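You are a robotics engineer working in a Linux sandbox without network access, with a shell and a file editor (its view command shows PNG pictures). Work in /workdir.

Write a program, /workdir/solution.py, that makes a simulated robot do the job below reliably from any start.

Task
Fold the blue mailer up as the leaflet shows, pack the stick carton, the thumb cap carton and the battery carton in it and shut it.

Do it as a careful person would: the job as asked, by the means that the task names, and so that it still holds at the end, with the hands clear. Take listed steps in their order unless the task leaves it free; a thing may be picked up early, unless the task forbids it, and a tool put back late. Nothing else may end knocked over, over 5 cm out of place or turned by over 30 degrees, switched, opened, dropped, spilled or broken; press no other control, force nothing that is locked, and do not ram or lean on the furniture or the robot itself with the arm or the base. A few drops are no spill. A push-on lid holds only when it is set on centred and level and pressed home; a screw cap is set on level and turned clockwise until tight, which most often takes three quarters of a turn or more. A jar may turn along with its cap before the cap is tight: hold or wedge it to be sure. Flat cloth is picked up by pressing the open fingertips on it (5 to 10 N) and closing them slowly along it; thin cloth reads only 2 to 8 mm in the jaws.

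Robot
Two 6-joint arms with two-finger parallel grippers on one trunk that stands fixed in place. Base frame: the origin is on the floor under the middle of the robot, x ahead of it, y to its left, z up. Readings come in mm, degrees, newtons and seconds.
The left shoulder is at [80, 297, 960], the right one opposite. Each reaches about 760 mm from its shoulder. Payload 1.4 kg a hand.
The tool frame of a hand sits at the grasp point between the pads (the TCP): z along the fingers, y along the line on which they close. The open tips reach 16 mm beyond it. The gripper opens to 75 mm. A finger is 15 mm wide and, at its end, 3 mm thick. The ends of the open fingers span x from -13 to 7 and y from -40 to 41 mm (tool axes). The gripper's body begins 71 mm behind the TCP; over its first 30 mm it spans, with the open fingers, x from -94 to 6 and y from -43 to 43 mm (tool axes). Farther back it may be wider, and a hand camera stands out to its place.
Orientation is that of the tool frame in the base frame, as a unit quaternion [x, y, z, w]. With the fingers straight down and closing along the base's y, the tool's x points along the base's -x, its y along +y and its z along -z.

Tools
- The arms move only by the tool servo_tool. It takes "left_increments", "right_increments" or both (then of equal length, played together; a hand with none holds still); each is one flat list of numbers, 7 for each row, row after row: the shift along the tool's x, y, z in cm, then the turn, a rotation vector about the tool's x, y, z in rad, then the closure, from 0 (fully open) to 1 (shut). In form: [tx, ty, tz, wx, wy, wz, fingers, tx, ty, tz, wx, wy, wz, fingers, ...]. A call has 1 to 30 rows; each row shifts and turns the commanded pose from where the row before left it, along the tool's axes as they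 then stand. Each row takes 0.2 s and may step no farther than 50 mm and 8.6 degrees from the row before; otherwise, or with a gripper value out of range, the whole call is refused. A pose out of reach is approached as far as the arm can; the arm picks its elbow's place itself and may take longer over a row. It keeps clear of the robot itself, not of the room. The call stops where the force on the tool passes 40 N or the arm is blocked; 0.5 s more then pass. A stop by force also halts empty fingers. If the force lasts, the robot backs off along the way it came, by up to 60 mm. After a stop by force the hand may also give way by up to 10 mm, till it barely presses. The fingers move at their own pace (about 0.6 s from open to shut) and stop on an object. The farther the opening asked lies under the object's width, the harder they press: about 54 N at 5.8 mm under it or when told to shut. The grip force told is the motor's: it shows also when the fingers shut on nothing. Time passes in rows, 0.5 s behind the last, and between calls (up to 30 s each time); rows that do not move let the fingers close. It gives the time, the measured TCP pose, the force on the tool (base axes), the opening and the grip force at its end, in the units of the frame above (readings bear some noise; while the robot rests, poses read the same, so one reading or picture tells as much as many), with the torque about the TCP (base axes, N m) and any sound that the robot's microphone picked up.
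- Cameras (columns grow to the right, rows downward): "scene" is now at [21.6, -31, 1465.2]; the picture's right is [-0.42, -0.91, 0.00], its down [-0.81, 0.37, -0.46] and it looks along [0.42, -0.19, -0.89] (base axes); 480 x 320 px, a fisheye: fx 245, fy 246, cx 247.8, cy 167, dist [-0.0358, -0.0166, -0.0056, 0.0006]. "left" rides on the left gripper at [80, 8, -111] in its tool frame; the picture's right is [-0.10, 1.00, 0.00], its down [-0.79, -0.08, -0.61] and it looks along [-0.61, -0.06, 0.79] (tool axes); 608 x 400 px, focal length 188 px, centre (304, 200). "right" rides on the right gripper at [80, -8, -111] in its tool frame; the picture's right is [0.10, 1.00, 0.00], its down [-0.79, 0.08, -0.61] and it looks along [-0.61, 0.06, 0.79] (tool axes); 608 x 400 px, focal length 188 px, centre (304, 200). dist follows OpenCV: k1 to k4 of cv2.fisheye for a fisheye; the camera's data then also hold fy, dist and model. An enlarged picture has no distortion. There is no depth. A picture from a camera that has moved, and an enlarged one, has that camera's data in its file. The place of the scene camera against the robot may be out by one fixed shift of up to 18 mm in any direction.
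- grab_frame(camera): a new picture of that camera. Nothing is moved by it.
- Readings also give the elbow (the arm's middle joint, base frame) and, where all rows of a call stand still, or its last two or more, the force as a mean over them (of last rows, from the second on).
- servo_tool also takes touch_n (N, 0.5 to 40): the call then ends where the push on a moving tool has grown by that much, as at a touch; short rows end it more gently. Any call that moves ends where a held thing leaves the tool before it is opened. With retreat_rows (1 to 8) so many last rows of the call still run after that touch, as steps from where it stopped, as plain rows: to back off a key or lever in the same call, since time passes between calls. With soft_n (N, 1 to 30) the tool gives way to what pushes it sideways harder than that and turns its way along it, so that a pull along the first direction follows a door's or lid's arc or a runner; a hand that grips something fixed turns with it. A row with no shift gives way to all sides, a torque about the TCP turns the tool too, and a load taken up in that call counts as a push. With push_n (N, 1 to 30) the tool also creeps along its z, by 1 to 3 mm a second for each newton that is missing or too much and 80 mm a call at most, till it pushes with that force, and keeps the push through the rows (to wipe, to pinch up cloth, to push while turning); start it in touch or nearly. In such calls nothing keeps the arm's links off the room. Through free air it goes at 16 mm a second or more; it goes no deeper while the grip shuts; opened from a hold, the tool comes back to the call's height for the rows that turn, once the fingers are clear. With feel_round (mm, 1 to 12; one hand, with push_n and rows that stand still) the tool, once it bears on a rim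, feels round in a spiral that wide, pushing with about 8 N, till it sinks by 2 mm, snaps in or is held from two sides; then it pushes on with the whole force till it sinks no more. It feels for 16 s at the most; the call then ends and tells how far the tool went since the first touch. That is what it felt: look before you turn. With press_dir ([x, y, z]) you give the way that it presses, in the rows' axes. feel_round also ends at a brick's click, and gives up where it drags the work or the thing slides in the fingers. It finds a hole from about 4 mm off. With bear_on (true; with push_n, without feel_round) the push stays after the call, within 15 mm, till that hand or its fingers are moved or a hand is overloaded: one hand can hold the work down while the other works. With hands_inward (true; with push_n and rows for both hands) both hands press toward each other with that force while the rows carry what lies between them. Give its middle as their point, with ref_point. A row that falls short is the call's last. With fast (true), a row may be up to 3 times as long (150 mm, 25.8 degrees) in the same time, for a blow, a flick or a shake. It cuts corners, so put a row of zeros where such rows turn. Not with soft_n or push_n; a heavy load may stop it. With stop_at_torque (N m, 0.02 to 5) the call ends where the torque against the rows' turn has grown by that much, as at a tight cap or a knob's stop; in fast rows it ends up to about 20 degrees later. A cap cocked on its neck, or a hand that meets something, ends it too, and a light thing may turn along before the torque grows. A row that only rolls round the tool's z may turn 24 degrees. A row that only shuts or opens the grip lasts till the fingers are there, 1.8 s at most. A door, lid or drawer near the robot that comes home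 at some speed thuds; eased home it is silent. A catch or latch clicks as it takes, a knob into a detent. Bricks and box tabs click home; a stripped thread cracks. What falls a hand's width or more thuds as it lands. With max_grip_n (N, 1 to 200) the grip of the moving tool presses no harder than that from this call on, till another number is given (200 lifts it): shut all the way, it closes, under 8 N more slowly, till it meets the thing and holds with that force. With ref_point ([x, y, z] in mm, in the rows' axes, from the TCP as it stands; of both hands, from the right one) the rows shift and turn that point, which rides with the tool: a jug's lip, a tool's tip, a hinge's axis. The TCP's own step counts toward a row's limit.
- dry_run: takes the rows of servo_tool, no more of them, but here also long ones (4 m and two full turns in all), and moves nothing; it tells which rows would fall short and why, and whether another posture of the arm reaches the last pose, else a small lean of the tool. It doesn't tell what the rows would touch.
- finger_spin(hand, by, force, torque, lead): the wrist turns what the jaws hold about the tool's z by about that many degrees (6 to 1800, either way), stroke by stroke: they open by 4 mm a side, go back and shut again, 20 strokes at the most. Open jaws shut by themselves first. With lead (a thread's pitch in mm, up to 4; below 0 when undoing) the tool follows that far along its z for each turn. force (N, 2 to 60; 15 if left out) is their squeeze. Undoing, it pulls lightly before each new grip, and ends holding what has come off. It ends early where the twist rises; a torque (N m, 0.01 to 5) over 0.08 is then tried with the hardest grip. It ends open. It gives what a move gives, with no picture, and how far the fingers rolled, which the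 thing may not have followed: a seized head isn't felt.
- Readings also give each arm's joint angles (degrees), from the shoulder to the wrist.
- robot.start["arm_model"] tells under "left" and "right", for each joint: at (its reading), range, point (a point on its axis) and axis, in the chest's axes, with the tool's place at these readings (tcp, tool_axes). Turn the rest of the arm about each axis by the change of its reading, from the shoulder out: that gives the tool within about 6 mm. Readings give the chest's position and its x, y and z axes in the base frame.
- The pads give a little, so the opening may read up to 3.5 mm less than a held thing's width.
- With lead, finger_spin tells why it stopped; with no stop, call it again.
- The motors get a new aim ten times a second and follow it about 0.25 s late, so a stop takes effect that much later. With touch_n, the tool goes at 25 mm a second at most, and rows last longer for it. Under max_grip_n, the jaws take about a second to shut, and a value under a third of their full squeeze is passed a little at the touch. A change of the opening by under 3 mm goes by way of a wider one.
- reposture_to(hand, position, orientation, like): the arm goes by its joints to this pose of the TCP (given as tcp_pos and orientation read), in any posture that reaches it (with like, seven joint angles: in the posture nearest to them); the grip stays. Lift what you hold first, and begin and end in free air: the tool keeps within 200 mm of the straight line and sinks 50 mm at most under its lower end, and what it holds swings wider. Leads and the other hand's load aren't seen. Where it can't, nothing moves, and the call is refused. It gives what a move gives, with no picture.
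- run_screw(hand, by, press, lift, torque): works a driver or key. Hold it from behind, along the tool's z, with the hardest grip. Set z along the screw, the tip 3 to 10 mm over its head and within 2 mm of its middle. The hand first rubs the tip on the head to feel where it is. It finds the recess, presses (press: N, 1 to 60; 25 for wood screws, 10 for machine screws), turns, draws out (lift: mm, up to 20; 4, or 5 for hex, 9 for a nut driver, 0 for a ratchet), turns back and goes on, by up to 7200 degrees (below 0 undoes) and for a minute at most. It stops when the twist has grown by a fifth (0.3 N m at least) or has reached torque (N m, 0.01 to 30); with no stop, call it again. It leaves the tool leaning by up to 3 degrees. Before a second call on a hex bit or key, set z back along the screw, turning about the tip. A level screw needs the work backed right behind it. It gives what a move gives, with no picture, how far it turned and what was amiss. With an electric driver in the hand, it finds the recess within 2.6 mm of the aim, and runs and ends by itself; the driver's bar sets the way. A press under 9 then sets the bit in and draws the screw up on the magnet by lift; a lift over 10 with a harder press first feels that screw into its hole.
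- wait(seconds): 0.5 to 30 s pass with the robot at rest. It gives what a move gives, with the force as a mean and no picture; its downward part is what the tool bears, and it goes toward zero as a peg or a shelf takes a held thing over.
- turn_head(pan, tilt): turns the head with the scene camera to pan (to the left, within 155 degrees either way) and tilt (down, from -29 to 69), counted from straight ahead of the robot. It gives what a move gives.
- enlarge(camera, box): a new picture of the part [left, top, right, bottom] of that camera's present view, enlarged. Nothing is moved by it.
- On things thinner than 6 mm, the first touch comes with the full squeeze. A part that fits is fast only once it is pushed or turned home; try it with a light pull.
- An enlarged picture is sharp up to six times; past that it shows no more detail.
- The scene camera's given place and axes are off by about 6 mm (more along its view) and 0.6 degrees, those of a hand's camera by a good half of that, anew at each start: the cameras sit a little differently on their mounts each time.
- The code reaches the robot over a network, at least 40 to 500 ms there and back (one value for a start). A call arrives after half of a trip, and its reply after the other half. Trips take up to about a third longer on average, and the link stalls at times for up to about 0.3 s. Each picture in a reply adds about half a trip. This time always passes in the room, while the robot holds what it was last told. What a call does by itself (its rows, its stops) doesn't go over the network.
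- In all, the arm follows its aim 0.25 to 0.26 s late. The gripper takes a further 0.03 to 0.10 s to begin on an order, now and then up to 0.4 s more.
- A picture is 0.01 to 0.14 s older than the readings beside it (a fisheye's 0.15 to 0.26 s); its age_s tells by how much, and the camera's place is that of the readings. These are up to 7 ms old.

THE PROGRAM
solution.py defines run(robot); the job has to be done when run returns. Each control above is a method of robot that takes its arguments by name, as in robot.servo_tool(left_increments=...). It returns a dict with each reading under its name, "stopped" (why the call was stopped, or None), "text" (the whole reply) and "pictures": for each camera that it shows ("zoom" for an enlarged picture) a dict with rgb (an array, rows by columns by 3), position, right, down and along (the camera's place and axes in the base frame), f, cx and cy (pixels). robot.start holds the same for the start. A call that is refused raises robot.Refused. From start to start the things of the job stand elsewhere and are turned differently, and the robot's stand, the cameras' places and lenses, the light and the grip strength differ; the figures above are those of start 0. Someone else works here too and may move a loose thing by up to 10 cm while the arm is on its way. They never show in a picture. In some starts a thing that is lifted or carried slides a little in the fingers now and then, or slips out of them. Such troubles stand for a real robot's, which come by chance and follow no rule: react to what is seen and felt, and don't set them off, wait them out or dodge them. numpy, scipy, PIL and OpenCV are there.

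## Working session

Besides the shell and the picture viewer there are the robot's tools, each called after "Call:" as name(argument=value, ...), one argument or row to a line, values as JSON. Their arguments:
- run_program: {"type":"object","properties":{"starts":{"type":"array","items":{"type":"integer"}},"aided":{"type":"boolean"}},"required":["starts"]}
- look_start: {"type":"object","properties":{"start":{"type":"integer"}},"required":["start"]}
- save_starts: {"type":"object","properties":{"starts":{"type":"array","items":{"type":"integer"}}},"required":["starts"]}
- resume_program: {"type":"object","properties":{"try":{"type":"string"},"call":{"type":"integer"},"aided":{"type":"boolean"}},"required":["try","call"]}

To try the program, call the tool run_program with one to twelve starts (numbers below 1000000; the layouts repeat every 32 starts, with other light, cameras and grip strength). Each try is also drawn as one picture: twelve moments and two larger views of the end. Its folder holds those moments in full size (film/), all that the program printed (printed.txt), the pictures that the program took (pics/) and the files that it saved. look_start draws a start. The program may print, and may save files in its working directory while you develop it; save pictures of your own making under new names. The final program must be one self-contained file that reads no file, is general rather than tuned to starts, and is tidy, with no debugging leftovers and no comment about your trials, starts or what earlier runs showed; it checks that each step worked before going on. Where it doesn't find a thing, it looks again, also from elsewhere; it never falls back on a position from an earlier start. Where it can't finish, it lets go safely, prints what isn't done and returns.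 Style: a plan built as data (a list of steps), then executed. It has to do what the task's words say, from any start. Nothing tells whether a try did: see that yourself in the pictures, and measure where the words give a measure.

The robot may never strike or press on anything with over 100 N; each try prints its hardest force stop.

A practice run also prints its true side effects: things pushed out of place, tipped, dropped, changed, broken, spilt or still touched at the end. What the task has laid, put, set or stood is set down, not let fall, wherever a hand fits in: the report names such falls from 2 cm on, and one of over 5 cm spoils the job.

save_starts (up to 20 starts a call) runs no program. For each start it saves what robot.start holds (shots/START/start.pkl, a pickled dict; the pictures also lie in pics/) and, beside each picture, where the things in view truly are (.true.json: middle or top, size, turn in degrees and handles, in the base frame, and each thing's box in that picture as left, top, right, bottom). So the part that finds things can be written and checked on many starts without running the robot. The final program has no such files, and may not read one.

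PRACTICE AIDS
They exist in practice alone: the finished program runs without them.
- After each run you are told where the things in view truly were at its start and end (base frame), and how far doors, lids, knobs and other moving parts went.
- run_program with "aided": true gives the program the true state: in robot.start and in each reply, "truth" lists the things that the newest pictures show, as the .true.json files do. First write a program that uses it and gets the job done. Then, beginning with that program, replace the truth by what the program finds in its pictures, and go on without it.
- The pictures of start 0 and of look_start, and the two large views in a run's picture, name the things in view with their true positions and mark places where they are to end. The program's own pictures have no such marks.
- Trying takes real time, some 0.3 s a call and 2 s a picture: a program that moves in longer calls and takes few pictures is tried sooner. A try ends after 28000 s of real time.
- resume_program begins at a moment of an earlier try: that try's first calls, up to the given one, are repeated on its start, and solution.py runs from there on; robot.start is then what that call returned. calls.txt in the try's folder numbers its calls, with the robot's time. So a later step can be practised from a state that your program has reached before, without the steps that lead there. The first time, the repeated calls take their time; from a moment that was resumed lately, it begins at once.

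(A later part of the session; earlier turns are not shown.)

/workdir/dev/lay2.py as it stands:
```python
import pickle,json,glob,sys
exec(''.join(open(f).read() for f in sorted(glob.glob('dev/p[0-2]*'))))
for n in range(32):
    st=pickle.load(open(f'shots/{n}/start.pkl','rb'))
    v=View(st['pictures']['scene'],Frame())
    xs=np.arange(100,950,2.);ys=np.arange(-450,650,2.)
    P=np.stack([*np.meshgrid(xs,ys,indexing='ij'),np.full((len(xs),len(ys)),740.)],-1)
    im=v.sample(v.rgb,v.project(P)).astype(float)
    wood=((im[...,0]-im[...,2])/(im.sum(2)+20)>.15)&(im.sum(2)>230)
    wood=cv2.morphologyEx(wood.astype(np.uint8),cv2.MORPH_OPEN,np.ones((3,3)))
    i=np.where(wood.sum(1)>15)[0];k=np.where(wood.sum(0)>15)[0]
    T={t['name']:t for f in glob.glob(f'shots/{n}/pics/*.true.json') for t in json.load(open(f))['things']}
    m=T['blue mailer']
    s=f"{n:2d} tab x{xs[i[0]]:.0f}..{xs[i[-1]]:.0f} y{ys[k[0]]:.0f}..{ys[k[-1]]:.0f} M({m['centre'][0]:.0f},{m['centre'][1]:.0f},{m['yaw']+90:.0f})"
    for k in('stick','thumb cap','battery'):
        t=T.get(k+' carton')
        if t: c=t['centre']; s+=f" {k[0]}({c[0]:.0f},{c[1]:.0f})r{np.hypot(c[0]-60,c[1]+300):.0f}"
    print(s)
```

View /workdir/m.png

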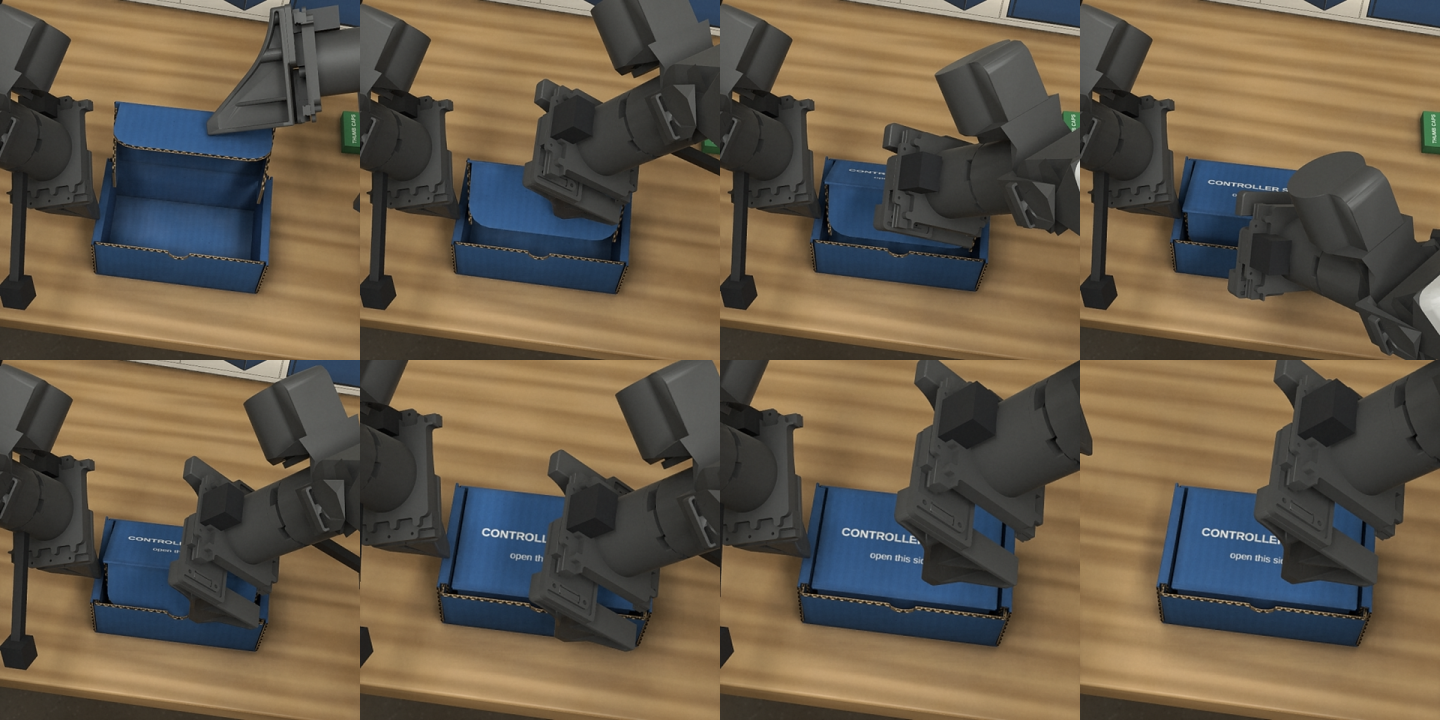

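```bash
cd /workdir && python3 dev/lay2.py; cat dev/p3_calib.py
```

```text
 0 tab x274..870 y-248..566 M(409,176,-29) s(423,-62)r434 t(695,-47)r684 b(540,-68)r533
 1 tab x232..718 y-164..604 M(354,169,1) s(537,-88)r522 t(358,-127)r345 b(449,-27)r475
 2 tab x322..930 y-278..454 M(444,132,18) s(403,-184)r362 t(689,-179)r641 b(508,-178)r464
 3 tab x230..742 y-238..560 M(429,134,5) s(584,-113)r556 t(436,-159)r402 b(299,-177)r269
 4 tab x336..934 y-192..618 M(454,231,14) s(505,-78)r497 t(641,-45)r634 b(654,36)r682
 5 tab x276..852 y-232..582 M(400,146,8) s(622,-54)r613 t(446,-167)r408 b(380,-129)r363
 6 tab x246..746 y-230..592 M(380,134,-1) s(285,-150)r270 t(395,-153)r366 b(471,-156)r435
 7 tab x282..846 y-198..602 M(468,223,-5) s(353,-16)r408 t(478,-85)r470 b(350,-105)r349
 8 tab x232..804 y-180..636 M(392,200,15) s(519,-66)r515 t(406,-134)r384 b(323,-88)r338
 9 tab x324..926 y-192..622 M(460,208,12) s(478,-94)r466 t(622,16)r645 b(579,-106)r554
10 tab x280..810 y-112..648 M(397,264,26) s(379,35)r463 t(607,49)r649 b(585,-53)r580
11 tab x282..948 y-336..564 M(407,59,7) s(381,-243)r326 t(583,-174)r538 b(354,-139)r335
12 tab x282..794 y-230..574 M(430,195,-23) s(386,-99)r383 t(559,-161)r518 b(500,-63)r500
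13 tab x274..884 y-180..642 M(452,245,-25) s(478,10)r520 t(450,-126)r427 b(645,-27)r646
14 tab x278..894 y-240..546 M(451,189,-33) s(427,-62)r437 t(353,-97)r356 b(432,-161)r397
15 tab x280..876 y-236..450 M(458,152,-15) s(353,-136)r336 t(496,-109)r476 b(601,-137)r565
16 tab x344..948 y-294..506 M(449,59,28) s(658,-178)r610 t(534,-217)r481 b(453,-211)r403
17 tab x330..924 y-132..648 M(455,277,7) s(624,29)r653 t(682,-84)r658 b(593,-79)r577
18 tab x372..948 y-118..648 M(490,212,14) s(467,-56)r475 t(732,42)r754 b(740,-56)r722
19 tab x238..948 y-352..586 M(413,85,175) s(335,-257)r278 t(460,-231)r406 b(562,-211)r510
20 tab x246..752 y-166..564 M(371,124,13) s(353,-146)r331 t(280,-86)r307 b(537,-58)r535
21 tab x184..778 y-198..608 M(283,149,2) s(270,-143)r262 t(556,-120)r528 b(453,-123)r431
22 tab x204..928 y-268..648 M(283,29,13) s(381,-243)r326 t(538,-124)r509 b(522,-219)r469
23 tab x342..948 y-284..506 M(428,58,-4) s(598,-206)r546 t(719,-97)r690 b(499,-183)r454
24 tab x320..922 y-286..356 M(421,73,4) s(550,-221)r496 t(675,-197)r624 b(584,-152)r544
25 tab x306..924 y-230..596 M(384,150,4) s(513,-55)r515 t(320,-68)r348 b(527,-133)r496
26 tab x246..822 y-226..592 M(402,146,30) s(298,-127)r294 t(564,-124)r534 b(399,-92)r398
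27 tab x284..756 y-124..648 M(427,248,-19) s(460,25)r515 t(567,18)r598 b(610,-68)r597
28 tab x216..948 y-332..606 M(379,-10,-27) s(379,-297)r319 t(402,-218)r352 b(288,-263)r231
29 tab x196..796 y-264..564 M(348,96,12) s(420,-203)r373 t(547,-184)r501 b(276,-207)r235
30 tab x294..892 y-140..648 M(437,244,-9) s(326,-33)r377 t(558,-14)r574 b(427,-78)r429
31 tab x180..758 y-182..644 M(361,218,-28) s(321,-131)r311 t(407,-24)r443 b(492,-64)r492
# ------------------------------------------------------------- calibration

ERROR_SPREAD = np.repeat([15, 1.2, 2.5, 2.5, 3.5, 0.35], 3)


def calibrate(arm, blank, shots):
    """Fit the arm's errors to where its camera saw the blank from several poses."""
    def misses(errors):
        terms = [errors / ERROR_SPREAD]
        for reading, seen, root in shots:
            expected = arm.true_tool(reading, errors) @ arm.mount_error(errors) @ seen
            terms.append(root @ vec(expected.p - blank.p, np.radians(turn_of(expected.R @ blank.R.T)) * 100))
        return np.concatenate(terms)
    arm.errors = least_squares(misses, arm.errors, x_scale=ERROR_SPREAD, loss="soft_l1", f_scale=2).x
    arm.aim = Aim(arm.true_tool(chain(arm.hand, arm.joints)[0], arm.errors), arm.aim.opening)


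def sighting(body, hand, blank):
    """Where the hand's camera sees the blank, in the tool's axes, or None."""
    arm, view = body.arms[hand], body.picture(hand)
    seen, information, count = fit_flat(view, blank)
    if count < 70:
        return None
    lever = np.eye(6)
    lever[:3, 3:] = np.cross(np.eye(3), arm.tool.p - blank.p).T / 100
    spread = np.linalg.inv(information / 2 + 1e-6 * np.eye(6))
    back = np.linalg.inv(lever)
    spread = spread + back @ np.diag([0.5] * 3 + [0.25] * 3) ** 2 @ back.T
    root = np.linalg.cholesky(np.linalg.inv(spread)).T
    return arm.reading, arm.reading.inverse() @ body.camera_error(hand).inverse() @ seen, root


def park_aim(hand, opening=0):
    return Aim(Frame((270, 400 * HANDS[hand], 970), tool_axes(-Z, -X)), opening)


def calibration_aims(arm, blank):
    """Poses over the blank, with many rolls and leans, from which the hand's camera sees it."""
    s = HANDS[arm.hand]
    for roll, azimuth, tilt in ((0, 0, 10), (-80, 90, 35), (-80, -90, 20), (0, 180, 15), (0, 0, 45),
                                (80, 90, 20), (80, -90, 35)):
        for back in np.arange(0, 1, 0.1):
            place = blank((0, 20, 90))
            place[:2] += back * (shoulder(arm.hand) - place)[:2] * 0.6
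            out = heading(place - shoulder(arm.hand))
            R = tool_axes(lean(out + s * azimuth, tilt), turn(Z * (out + s * roll)) @ -X)
            aim = Aim(Frame(place, R))
            if arm.margin([aim]) > 6:
                yield aim
                break


def calibrate_arm(body, hand, blank):
    arm, shots = body.arms[hand], []
    for aim in calibration_aims(arm, blank):
        body.move(**{hand: body.swing(hand, aim) + [aim]}, step=45)
        shot = sighting(body, hand, blank)
        if shot:
            shots.append(shot)
            calibrate(arm, blank, shots)
    body.move(**{hand: body.swing(hand, park_aim(hand))}, step=45)
    return shots
```

```bash
cd /workdir; ls; ls dev; wc -l dev/p*.py dev/dbg.py dev/xlib.py; cat dev/p0_geom.py dev/p1_arm.py
```

```text
__pycache__
cal.pkl
dev
dryb.pkl
f.png
last.sh
m.png
mk.sh
mont.py
pics
rect.png
rect_raw.png
runs
shots
solution.py
start0
zs.sh
an1.py
an2.py
an3.py
an4.py
an5.py
an6.py
base.py
dbg.py
e1.py
e2.py
e3.py
e4.py
e5.py
e6.py
fake.py
lay.py
lay2.py
off.py
p0_geom.py
p1_arm.py
p2_vision.py
p3_calib.py
p4_job.py
scan.py
st.py
vis0.py
x1.py
x10.py
x11.py
x12.py
x13.py
x14.py
x15.py
x16.py
x17.py
x18.py
x19.py
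x2.py
x20.py
x21.py
x22.py
x23.py
x24.py
x26.py
x27.py
x3.py
x4.py
x5.py
x6.py
x7.py
x8.py
x9.py
xlib.py
  152 dev/p0_geom.py
  201 dev/p1_arm.py
   95 dev/p2_vision.py
   64 dev/p3_calib.py
   28 dev/p4_job.py
   51 dev/dbg.py
  668 dev/xlib.py
 1259 total
import re

import cv2
import numpy as np
from scipy.optimize import least_squares
from scipy.spatial.transform import Rotation

HANDS = {"left": 1, "right": -1}
X, Y, Z = np.eye(3)


class Failed(Exception):
    """A step that could not be done."""


# ---------------------------------------------------------------- geometry

def vec(*values):
    return np.hstack(values).astype(float)


def unit(v):
    v = np.asarray(v, float)
    return v / np.linalg.norm(v)


def turn(rotvec):
    """Rotation matrix of a rotation vector in degrees."""
    return cv2.Rodrigues(np.radians(np.asarray(rotvec, float)))[0]


def turn_of(R):
    """Rotation vector, in degrees, of a rotation matrix."""
    return np.degrees(Rotation.from_matrix(R).as_rotvec())


def cos(deg):
    return np.cos(np.radians(deg))


def sin(deg):
    return np.sin(np.radians(deg))


def heading(v):
    return np.degrees(np.arctan2(v[1], v[0]))


def wrap(deg, period=360):
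    return (deg + period / 2) % period - period / 2


def lean(azimuth, tilt):
    """The downward direction, leant by tilt so that it points toward azimuth."""
    return vec(sin(tilt) * cos(azimuth), sin(tilt) * sin(azimuth), -cos(tilt))


def tool_axes(z, x):
    """Tool axes with the fingers along z and the camera's side toward x."""
    z = unit(z)
    y = unit(np.cross(z, x))
    return np.column_stack([np.cross(y, z), y, z])


class Frame:
    """A rigid placement: origin p and axes R."""

    def __init__(self, p=(0, 0, 0), R=np.eye(3)):
        self.p, self.R = np.array(p, float), np.array(R, float)

    def __call__(self, points):
        return np.asarray(points, float) @ self.R.T + self.p

    def __matmul__(self, other):
        return Frame(self(other.p), self.R @ other.R)

    def inverse(self):
        return Frame(-self.R.T @ self.p, self.R.T)

    def toward(self, other, share):
        return Frame(self.p + share * (other.p - self.p), self.R @ turn(share * turn_of(self.R.T @ other.R)))


def level_frame(x, y, z, yaw):
    return Frame((x, y, z), turn(Z * yaw))


# -------------------------------------------------------------- kinematics

WRIST_TO_TCP = vec(44, 0, 166.3)
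TIP = vec(0, 0, 16)
OPENING = 75.0


def shoulder(hand):
    return vec(60, 300 * HANDS[hand], 960)


def chain(hand, q):
    """Tool frame, joint points and joint axes at the angles q."""
    s = HANDS[hand]
    links = (((0, 0, 0), -s * Z, 0), ((20, 0, 0), Y, 0), ((0, 0, 264), Y, 0),
             ((-60, 0, 245), Y, 0), ((0, 0, 74), -s * X, 90), ((0, 0, 0), -s * Z, 0))
    p, R, points, axes = shoulder(hand), np.eye(3), [], []
    for angle, (link, axis, zero) in zip(q, links):
        p = p + R @ link
        points.append(p)
        axes.append(R @ axis)
        R = R @ turn(axis * (angle - zero))
    return Frame(p + R @ WRIST_TO_TCP, R), np.array(points), np.array(axes)


def solve_joints(hand, tool):
    """Joint angles for a tool frame, and how far (degrees) they stay from their limits."""
    s = HANDS[hand]
    wrist = tool(-WRIST_TO_TCP) - shoulder(hand)
    yaw = heading(wrist)
    M = turn(-Z * yaw) @ tool.R
    pitch = wrap(np.degrees(np.arctan2(M[0, 2], M[2, 2])) - 120) + 120
    side = -np.degrees(np.arcsin(np.clip(M[1, 2], -1, 1)))
    roll = np.degrees(np.arctan2(M[1, 0], M[1, 1]))
    r, z = np.hypot(*wrist[:2]) - 20 - 74 * sin(pitch), wrist[2] - 74 * cos(pitch)
    upper, fore, span = 264.0, 252.24, np.hypot(r, z)
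    bend = np.arccos(np.clip((span ** 2 - upper ** 2 - fore ** 2) / (2 * upper * fore), -1, 1))
    lift = np.degrees(np.arctan2(r, z) - np.arctan2(fore * np.sin(bend), upper + fore * np.cos(bend)))
    elbow = np.degrees(bend) + 13.76
    q = vec(-s * yaw, lift, elbow, pitch - lift - elbow, 90 - s * side, -s * roll)
    margin = min(88 - abs(q[3]), 88 - abs(side), 118 - abs(roll), 175 - elbow, (upper + fore - span) / 2)
    return q, margin


HAND_POINTS = np.array([(0, 0, 10), (88, 0, -124), (-70, 0, -85), (-44, 0, -130), (-20, 45, -65), (-20, -45, -65),
                        -WRIST_TO_TCP])
HAND_RADII = vec(0, 3, 24, 15, 0, 0, 15)


def chest_clearance(tool):
    """How far (mm) the hand stays from the robot's chest."""
    points = tool(HAND_POINTS)
    return (np.hypot(np.maximum(points[:, 0] - 135, 0), np.maximum(points[:, 2] - 875, 0)) - 42 - HAND_RADII).min()


def joint_torques(points, axes, at, force):
    return np.cross(axes, at - points) @ force / 1000


def gravity_torques(tool, points, axes):
    masses = ((1.5, points[1:3].mean(0), 2), (1.0, points[2:4].mean(0), 3), (0.45, points[3], 3),
              (0.4, points[4], 4), (0.7, tool((-40, 0, -95)), 6))
    return sum(joint_torques(points, axes, at, -9.81 * kg * Z) * (np.arange(6) < n) for kg, at, n in masses)


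# -------------------------------------------------------------------- arms

STIFFNESS = np.radians([80, 80, 80, 15, 10, 10])
TRAIL = vec(0.22, 0.75, 0.45, 0.33, 0.45, 0.38)
SAG = vec(0, 0.1, 0.1, 0.45, 0.15, 0)


class Aim:
    """A waypoint: a tool frame, the opening and the force that the fingertips are to give."""

    def __init__(self, tool, opening=0.0, force=(0, 0, 0), touch=TIP, step=None):
        self.tool, self.opening, self.force = tool, float(opening), np.array(force, float)
        self.touch, self.step = np.array(touch, float), step

    def slowly(self, step=4):
        return Aim(self.tool, self.opening, self.force, self.touch, step)

    def toward(self, other, share):
        return Aim(self.tool.toward(other.tool, share), self.opening + share * (other.opening - self.opening),
                   self.force + share * (other.force - self.force), self.touch + share * (other.touch - self.touch))

    def shifted(self, shift, force=(0, 0, 0)):
        return Aim(Frame(self.tool.p + shift, self.tool.R), self.opening, force, self.touch)

    def opened(self, opening):
        return Aim(self.tool, opening, self.force, self.touch)


class Arm:
    """One arm: what it reads, what it was told, and how both differ from where it truly is."""

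    def __init__(self, hand, reply):
        self.hand = hand
        self.errors = np.zeros(18)
        self.read(reply)
        self.settle()

    def read(self, reply):
        self.reading = Frame(reply[self.hand + "_tcp_pos"],
                             Rotation.from_quat(reply[self.hand + "_orientation"]).as_matrix())
        self.opening = reply[self.hand + "_grip_width"]
        self.force = vec(reply[self.hand + "_wrist_force"])

    def settle(self):
        """Take the measured pose as the commanded one, as the robot does after a stop."""
        self.command = self.reading
        self.aim = Aim(self.tool, getattr(self, "aim", self).opening)
        self.joints = solve_joints(self.hand, self.reading)[0]
        self.slack = np.zeros(6)

    def base_error(self, errors):
        pivot = shoulder(self.hand)
        return Frame(pivot + errors[:3], turn(errors[3:6])) @ Frame(-pivot)

    def true_tool(self, reading, errors):
        q = solve_joints(self.hand, reading)[0]
        q = q + errors[6:12] + SAG * gravity_torques(*chain(self.hand, q))
        return self.base_error(errors) @ chain(self.hand, q)[0]

    def mount_error(self, errors):
        return Frame(errors[12:15], turn(errors[15:18]))

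    @property
    def tool(self):
        return self.true_tool(self.reading, self.errors)

    def joints_for(self, tool):
        q, margin = solve_joints(self.hand, self.base_error(self.errors).inverse() @ tool)
        return q - self.errors[6:12] - SAG * gravity_torques(*chain(self.hand, q)), margin

    def margin(self, aims):
        room = []
        for aim in aims:
            q, margin = self.joints_for(aim.tool)
            tool = chain(self.hand, q)[0]
            room.append(min(solve_joints(self.hand, tool)[1], chest_clearance(tool)) if margin > 0 else margin)
        return min(room)

    def path(self, aims, usual):
        """The waypoints filled in so that no step is longer than step mm or 6 degrees."""
        filled, last = [], self.aim
        for aim in aims:
            step = aim.step or usual
            length = max(np.linalg.norm(aim.tool.p - last.tool.p) / step,
                         np.linalg.norm(turn_of(last.tool.R.T @ aim.tool.R)) / min(6, step / 3),
                         np.linalg.norm(aim.force - last.force) / 5)
            count = max(1, int(np.ceil(length - 1e-6)))
            filled += [last.toward(aim, (i + 1) / count) for i in range(count)]
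            last = aim
        return filled

    def rows_to(self, aim):
        """Servo rows to one waypoint, leading the joints by their friction and by the wanted force."""
        q = self.joints_for(aim.tool)[0]
        tool, points, axes = chain(self.hand, q)
        self.slack = np.clip(self.slack + 2 * (q - self.joints), -TRAIL, TRAIL)
        lead = joint_torques(points, axes, tool(aim.touch), aim.force) / STIFFNESS
        goal = chain(self.hand, q + self.slack + lead)[0]
        size = max(np.linalg.norm(goal.p - self.command.p) / 48,
                   np.linalg.norm(turn_of(self.command.R.T @ goal.R)) / 8.4)
        count, start, rows = max(1, int(np.ceil(size))), self.command, []
        for i in range(count):
            following = start.toward(goal, (i + 1) / count)
            step = self.command.inverse() @ following
            rows.append([*step.p / 10, *np.radians(turn_of(step.R)), np.clip(1 - aim.opening / OPENING, 0, 1)])
            self.command = following
        self.aim, self.joints = aim, q
        return rows


class Body:
    """The robot with both arms."""

    def __init__(self, robot):
        self.robot = robot
        self.arms = {hand: Arm(hand, robot.start) for hand in HANDS}
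        self.head_error = Frame()
        self.reply = robot.start

    def note(self, reply):
        self.reply = reply
        for arm in self.arms.values():
            arm.read(reply)

    def move(self, step=30, grip=None, **ways):
        """Play lists of waypoints, one list for each hand named; False if the robot would not go on."""
        paths = {hand: self.arms[hand].path(aims, step) for hand, aims in ways.items()}
        for _ in range(6):
            aims = {hand: arm.aim for hand, arm in self.arms.items()}
            reached = self.play(paths, grip)
            if reached is None:
                return True
            print("STOPPED", self.reply["stopped"] or [l for l in self.reply["text"].splitlines() if "reach" in l])
            for arm in self.arms.values():
                arm.settle()
            if "left the tool" not in (self.reply["stopped"] or ""):
                break
            paths = {hand: paths[hand][reached:] or paths[hand][-1:] if hand in paths else [aims[hand]]
                     for hand in HANDS}
        return False

    def play(self, paths, grip):
        """Send the rows of these paths; the number of the waypoint at which the robot stopped, if it did."""
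        rows, owners = {hand: [] for hand in paths}, []
        for i in range(max(map(len, paths.values()))):
            for hand, path in paths.items():
                rows[hand] += self.arms[hand].rows_to(path[min(i, len(path) - 1)])
            owners += [i] * (max(map(len, rows.values())) - len(owners))
            for played in rows.values():
                played += [[0] * 6 + played[-1][6:]] * (len(owners) - len(played))
        for first in range(0, len(owners), 30):
            self.note(self.robot.servo_tool(**({"max_grip_n": grip} if grip else {}), **{
                hand + "_increments": [float(v) for row in played[first:first + 30] for v in row]
                for hand, played in rows.items()}))
            if self.reply["stopped"] or "out of reach" in self.reply["text"]:
                row = re.search(r"row (\d+)", self.reply["stopped"] or self.reply["text"])
                return owners[min(first + int(row[1]) - 1, len(owners) - 1)] if row else 0
        return None

    def swing(self, hand, aim):
        """Waypoints to an aim along a straight line of the joints."""
        arm = self.arms[hand]
        start, end = (solve_joints(hand, a.tool)[0] for a in (arm.aim, aim))
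        count = int(np.abs(end - start).max() / 5) + 1
        return [Aim(chain(hand, start + (end - start) * (i + 1) / count)[0], aim.opening) for i in range(count)]

    def reposture(self, hand, tool):
        arm = self.arms[hand]
        self.note(self.robot.reposture_to(hand=hand, position=tool.p.tolist(),
                                          orientation=Rotation.from_matrix(tool.R).as_quat().tolist()))
        arm.settle()
        arm.command = tool

    def picture(self, camera):
        data = self.robot.grab_frame(camera=camera)["pictures"][camera]
        return View(data, self.camera_error(camera))

    def camera_error(self, camera):
        if camera == "scene":
            return self.head_error
        arm = self.arms[camera]
        return arm.tool @ arm.mount_error(arm.errors) @ arm.reading.inverse()

    def face(self, point):
        """Turn the head toward a point and take a picture."""
        way = point - self.robot.start["pictures"]["scene"]["position"][2] * Z
        tilt = np.degrees(np.arctan2(-way[2], np.hypot(*way[:2])))
        self.note(self.robot.turn_head(pan=float(heading(way)), tilt=float(min(tilt, 68))))
        self.wide = self.picture("scene")
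        return self.wide

    def close_up(self, point, radius):
        """An enlarged picture from the head of what lies within radius of a point."""
        middle = self.wide.project(point)
        half = self.wide.f * radius / np.linalg.norm(point - self.wide.frame.p)
        height, width = self.wide.rgb.shape[:2]
        box = np.clip(vec(middle - half, middle + half), 0, (width, height) * 2)
        data = self.robot.enlarge(camera="scene", box=[int(v) for v in box])["pictures"]["zoom"]
        return View(data, self.head_error)
```

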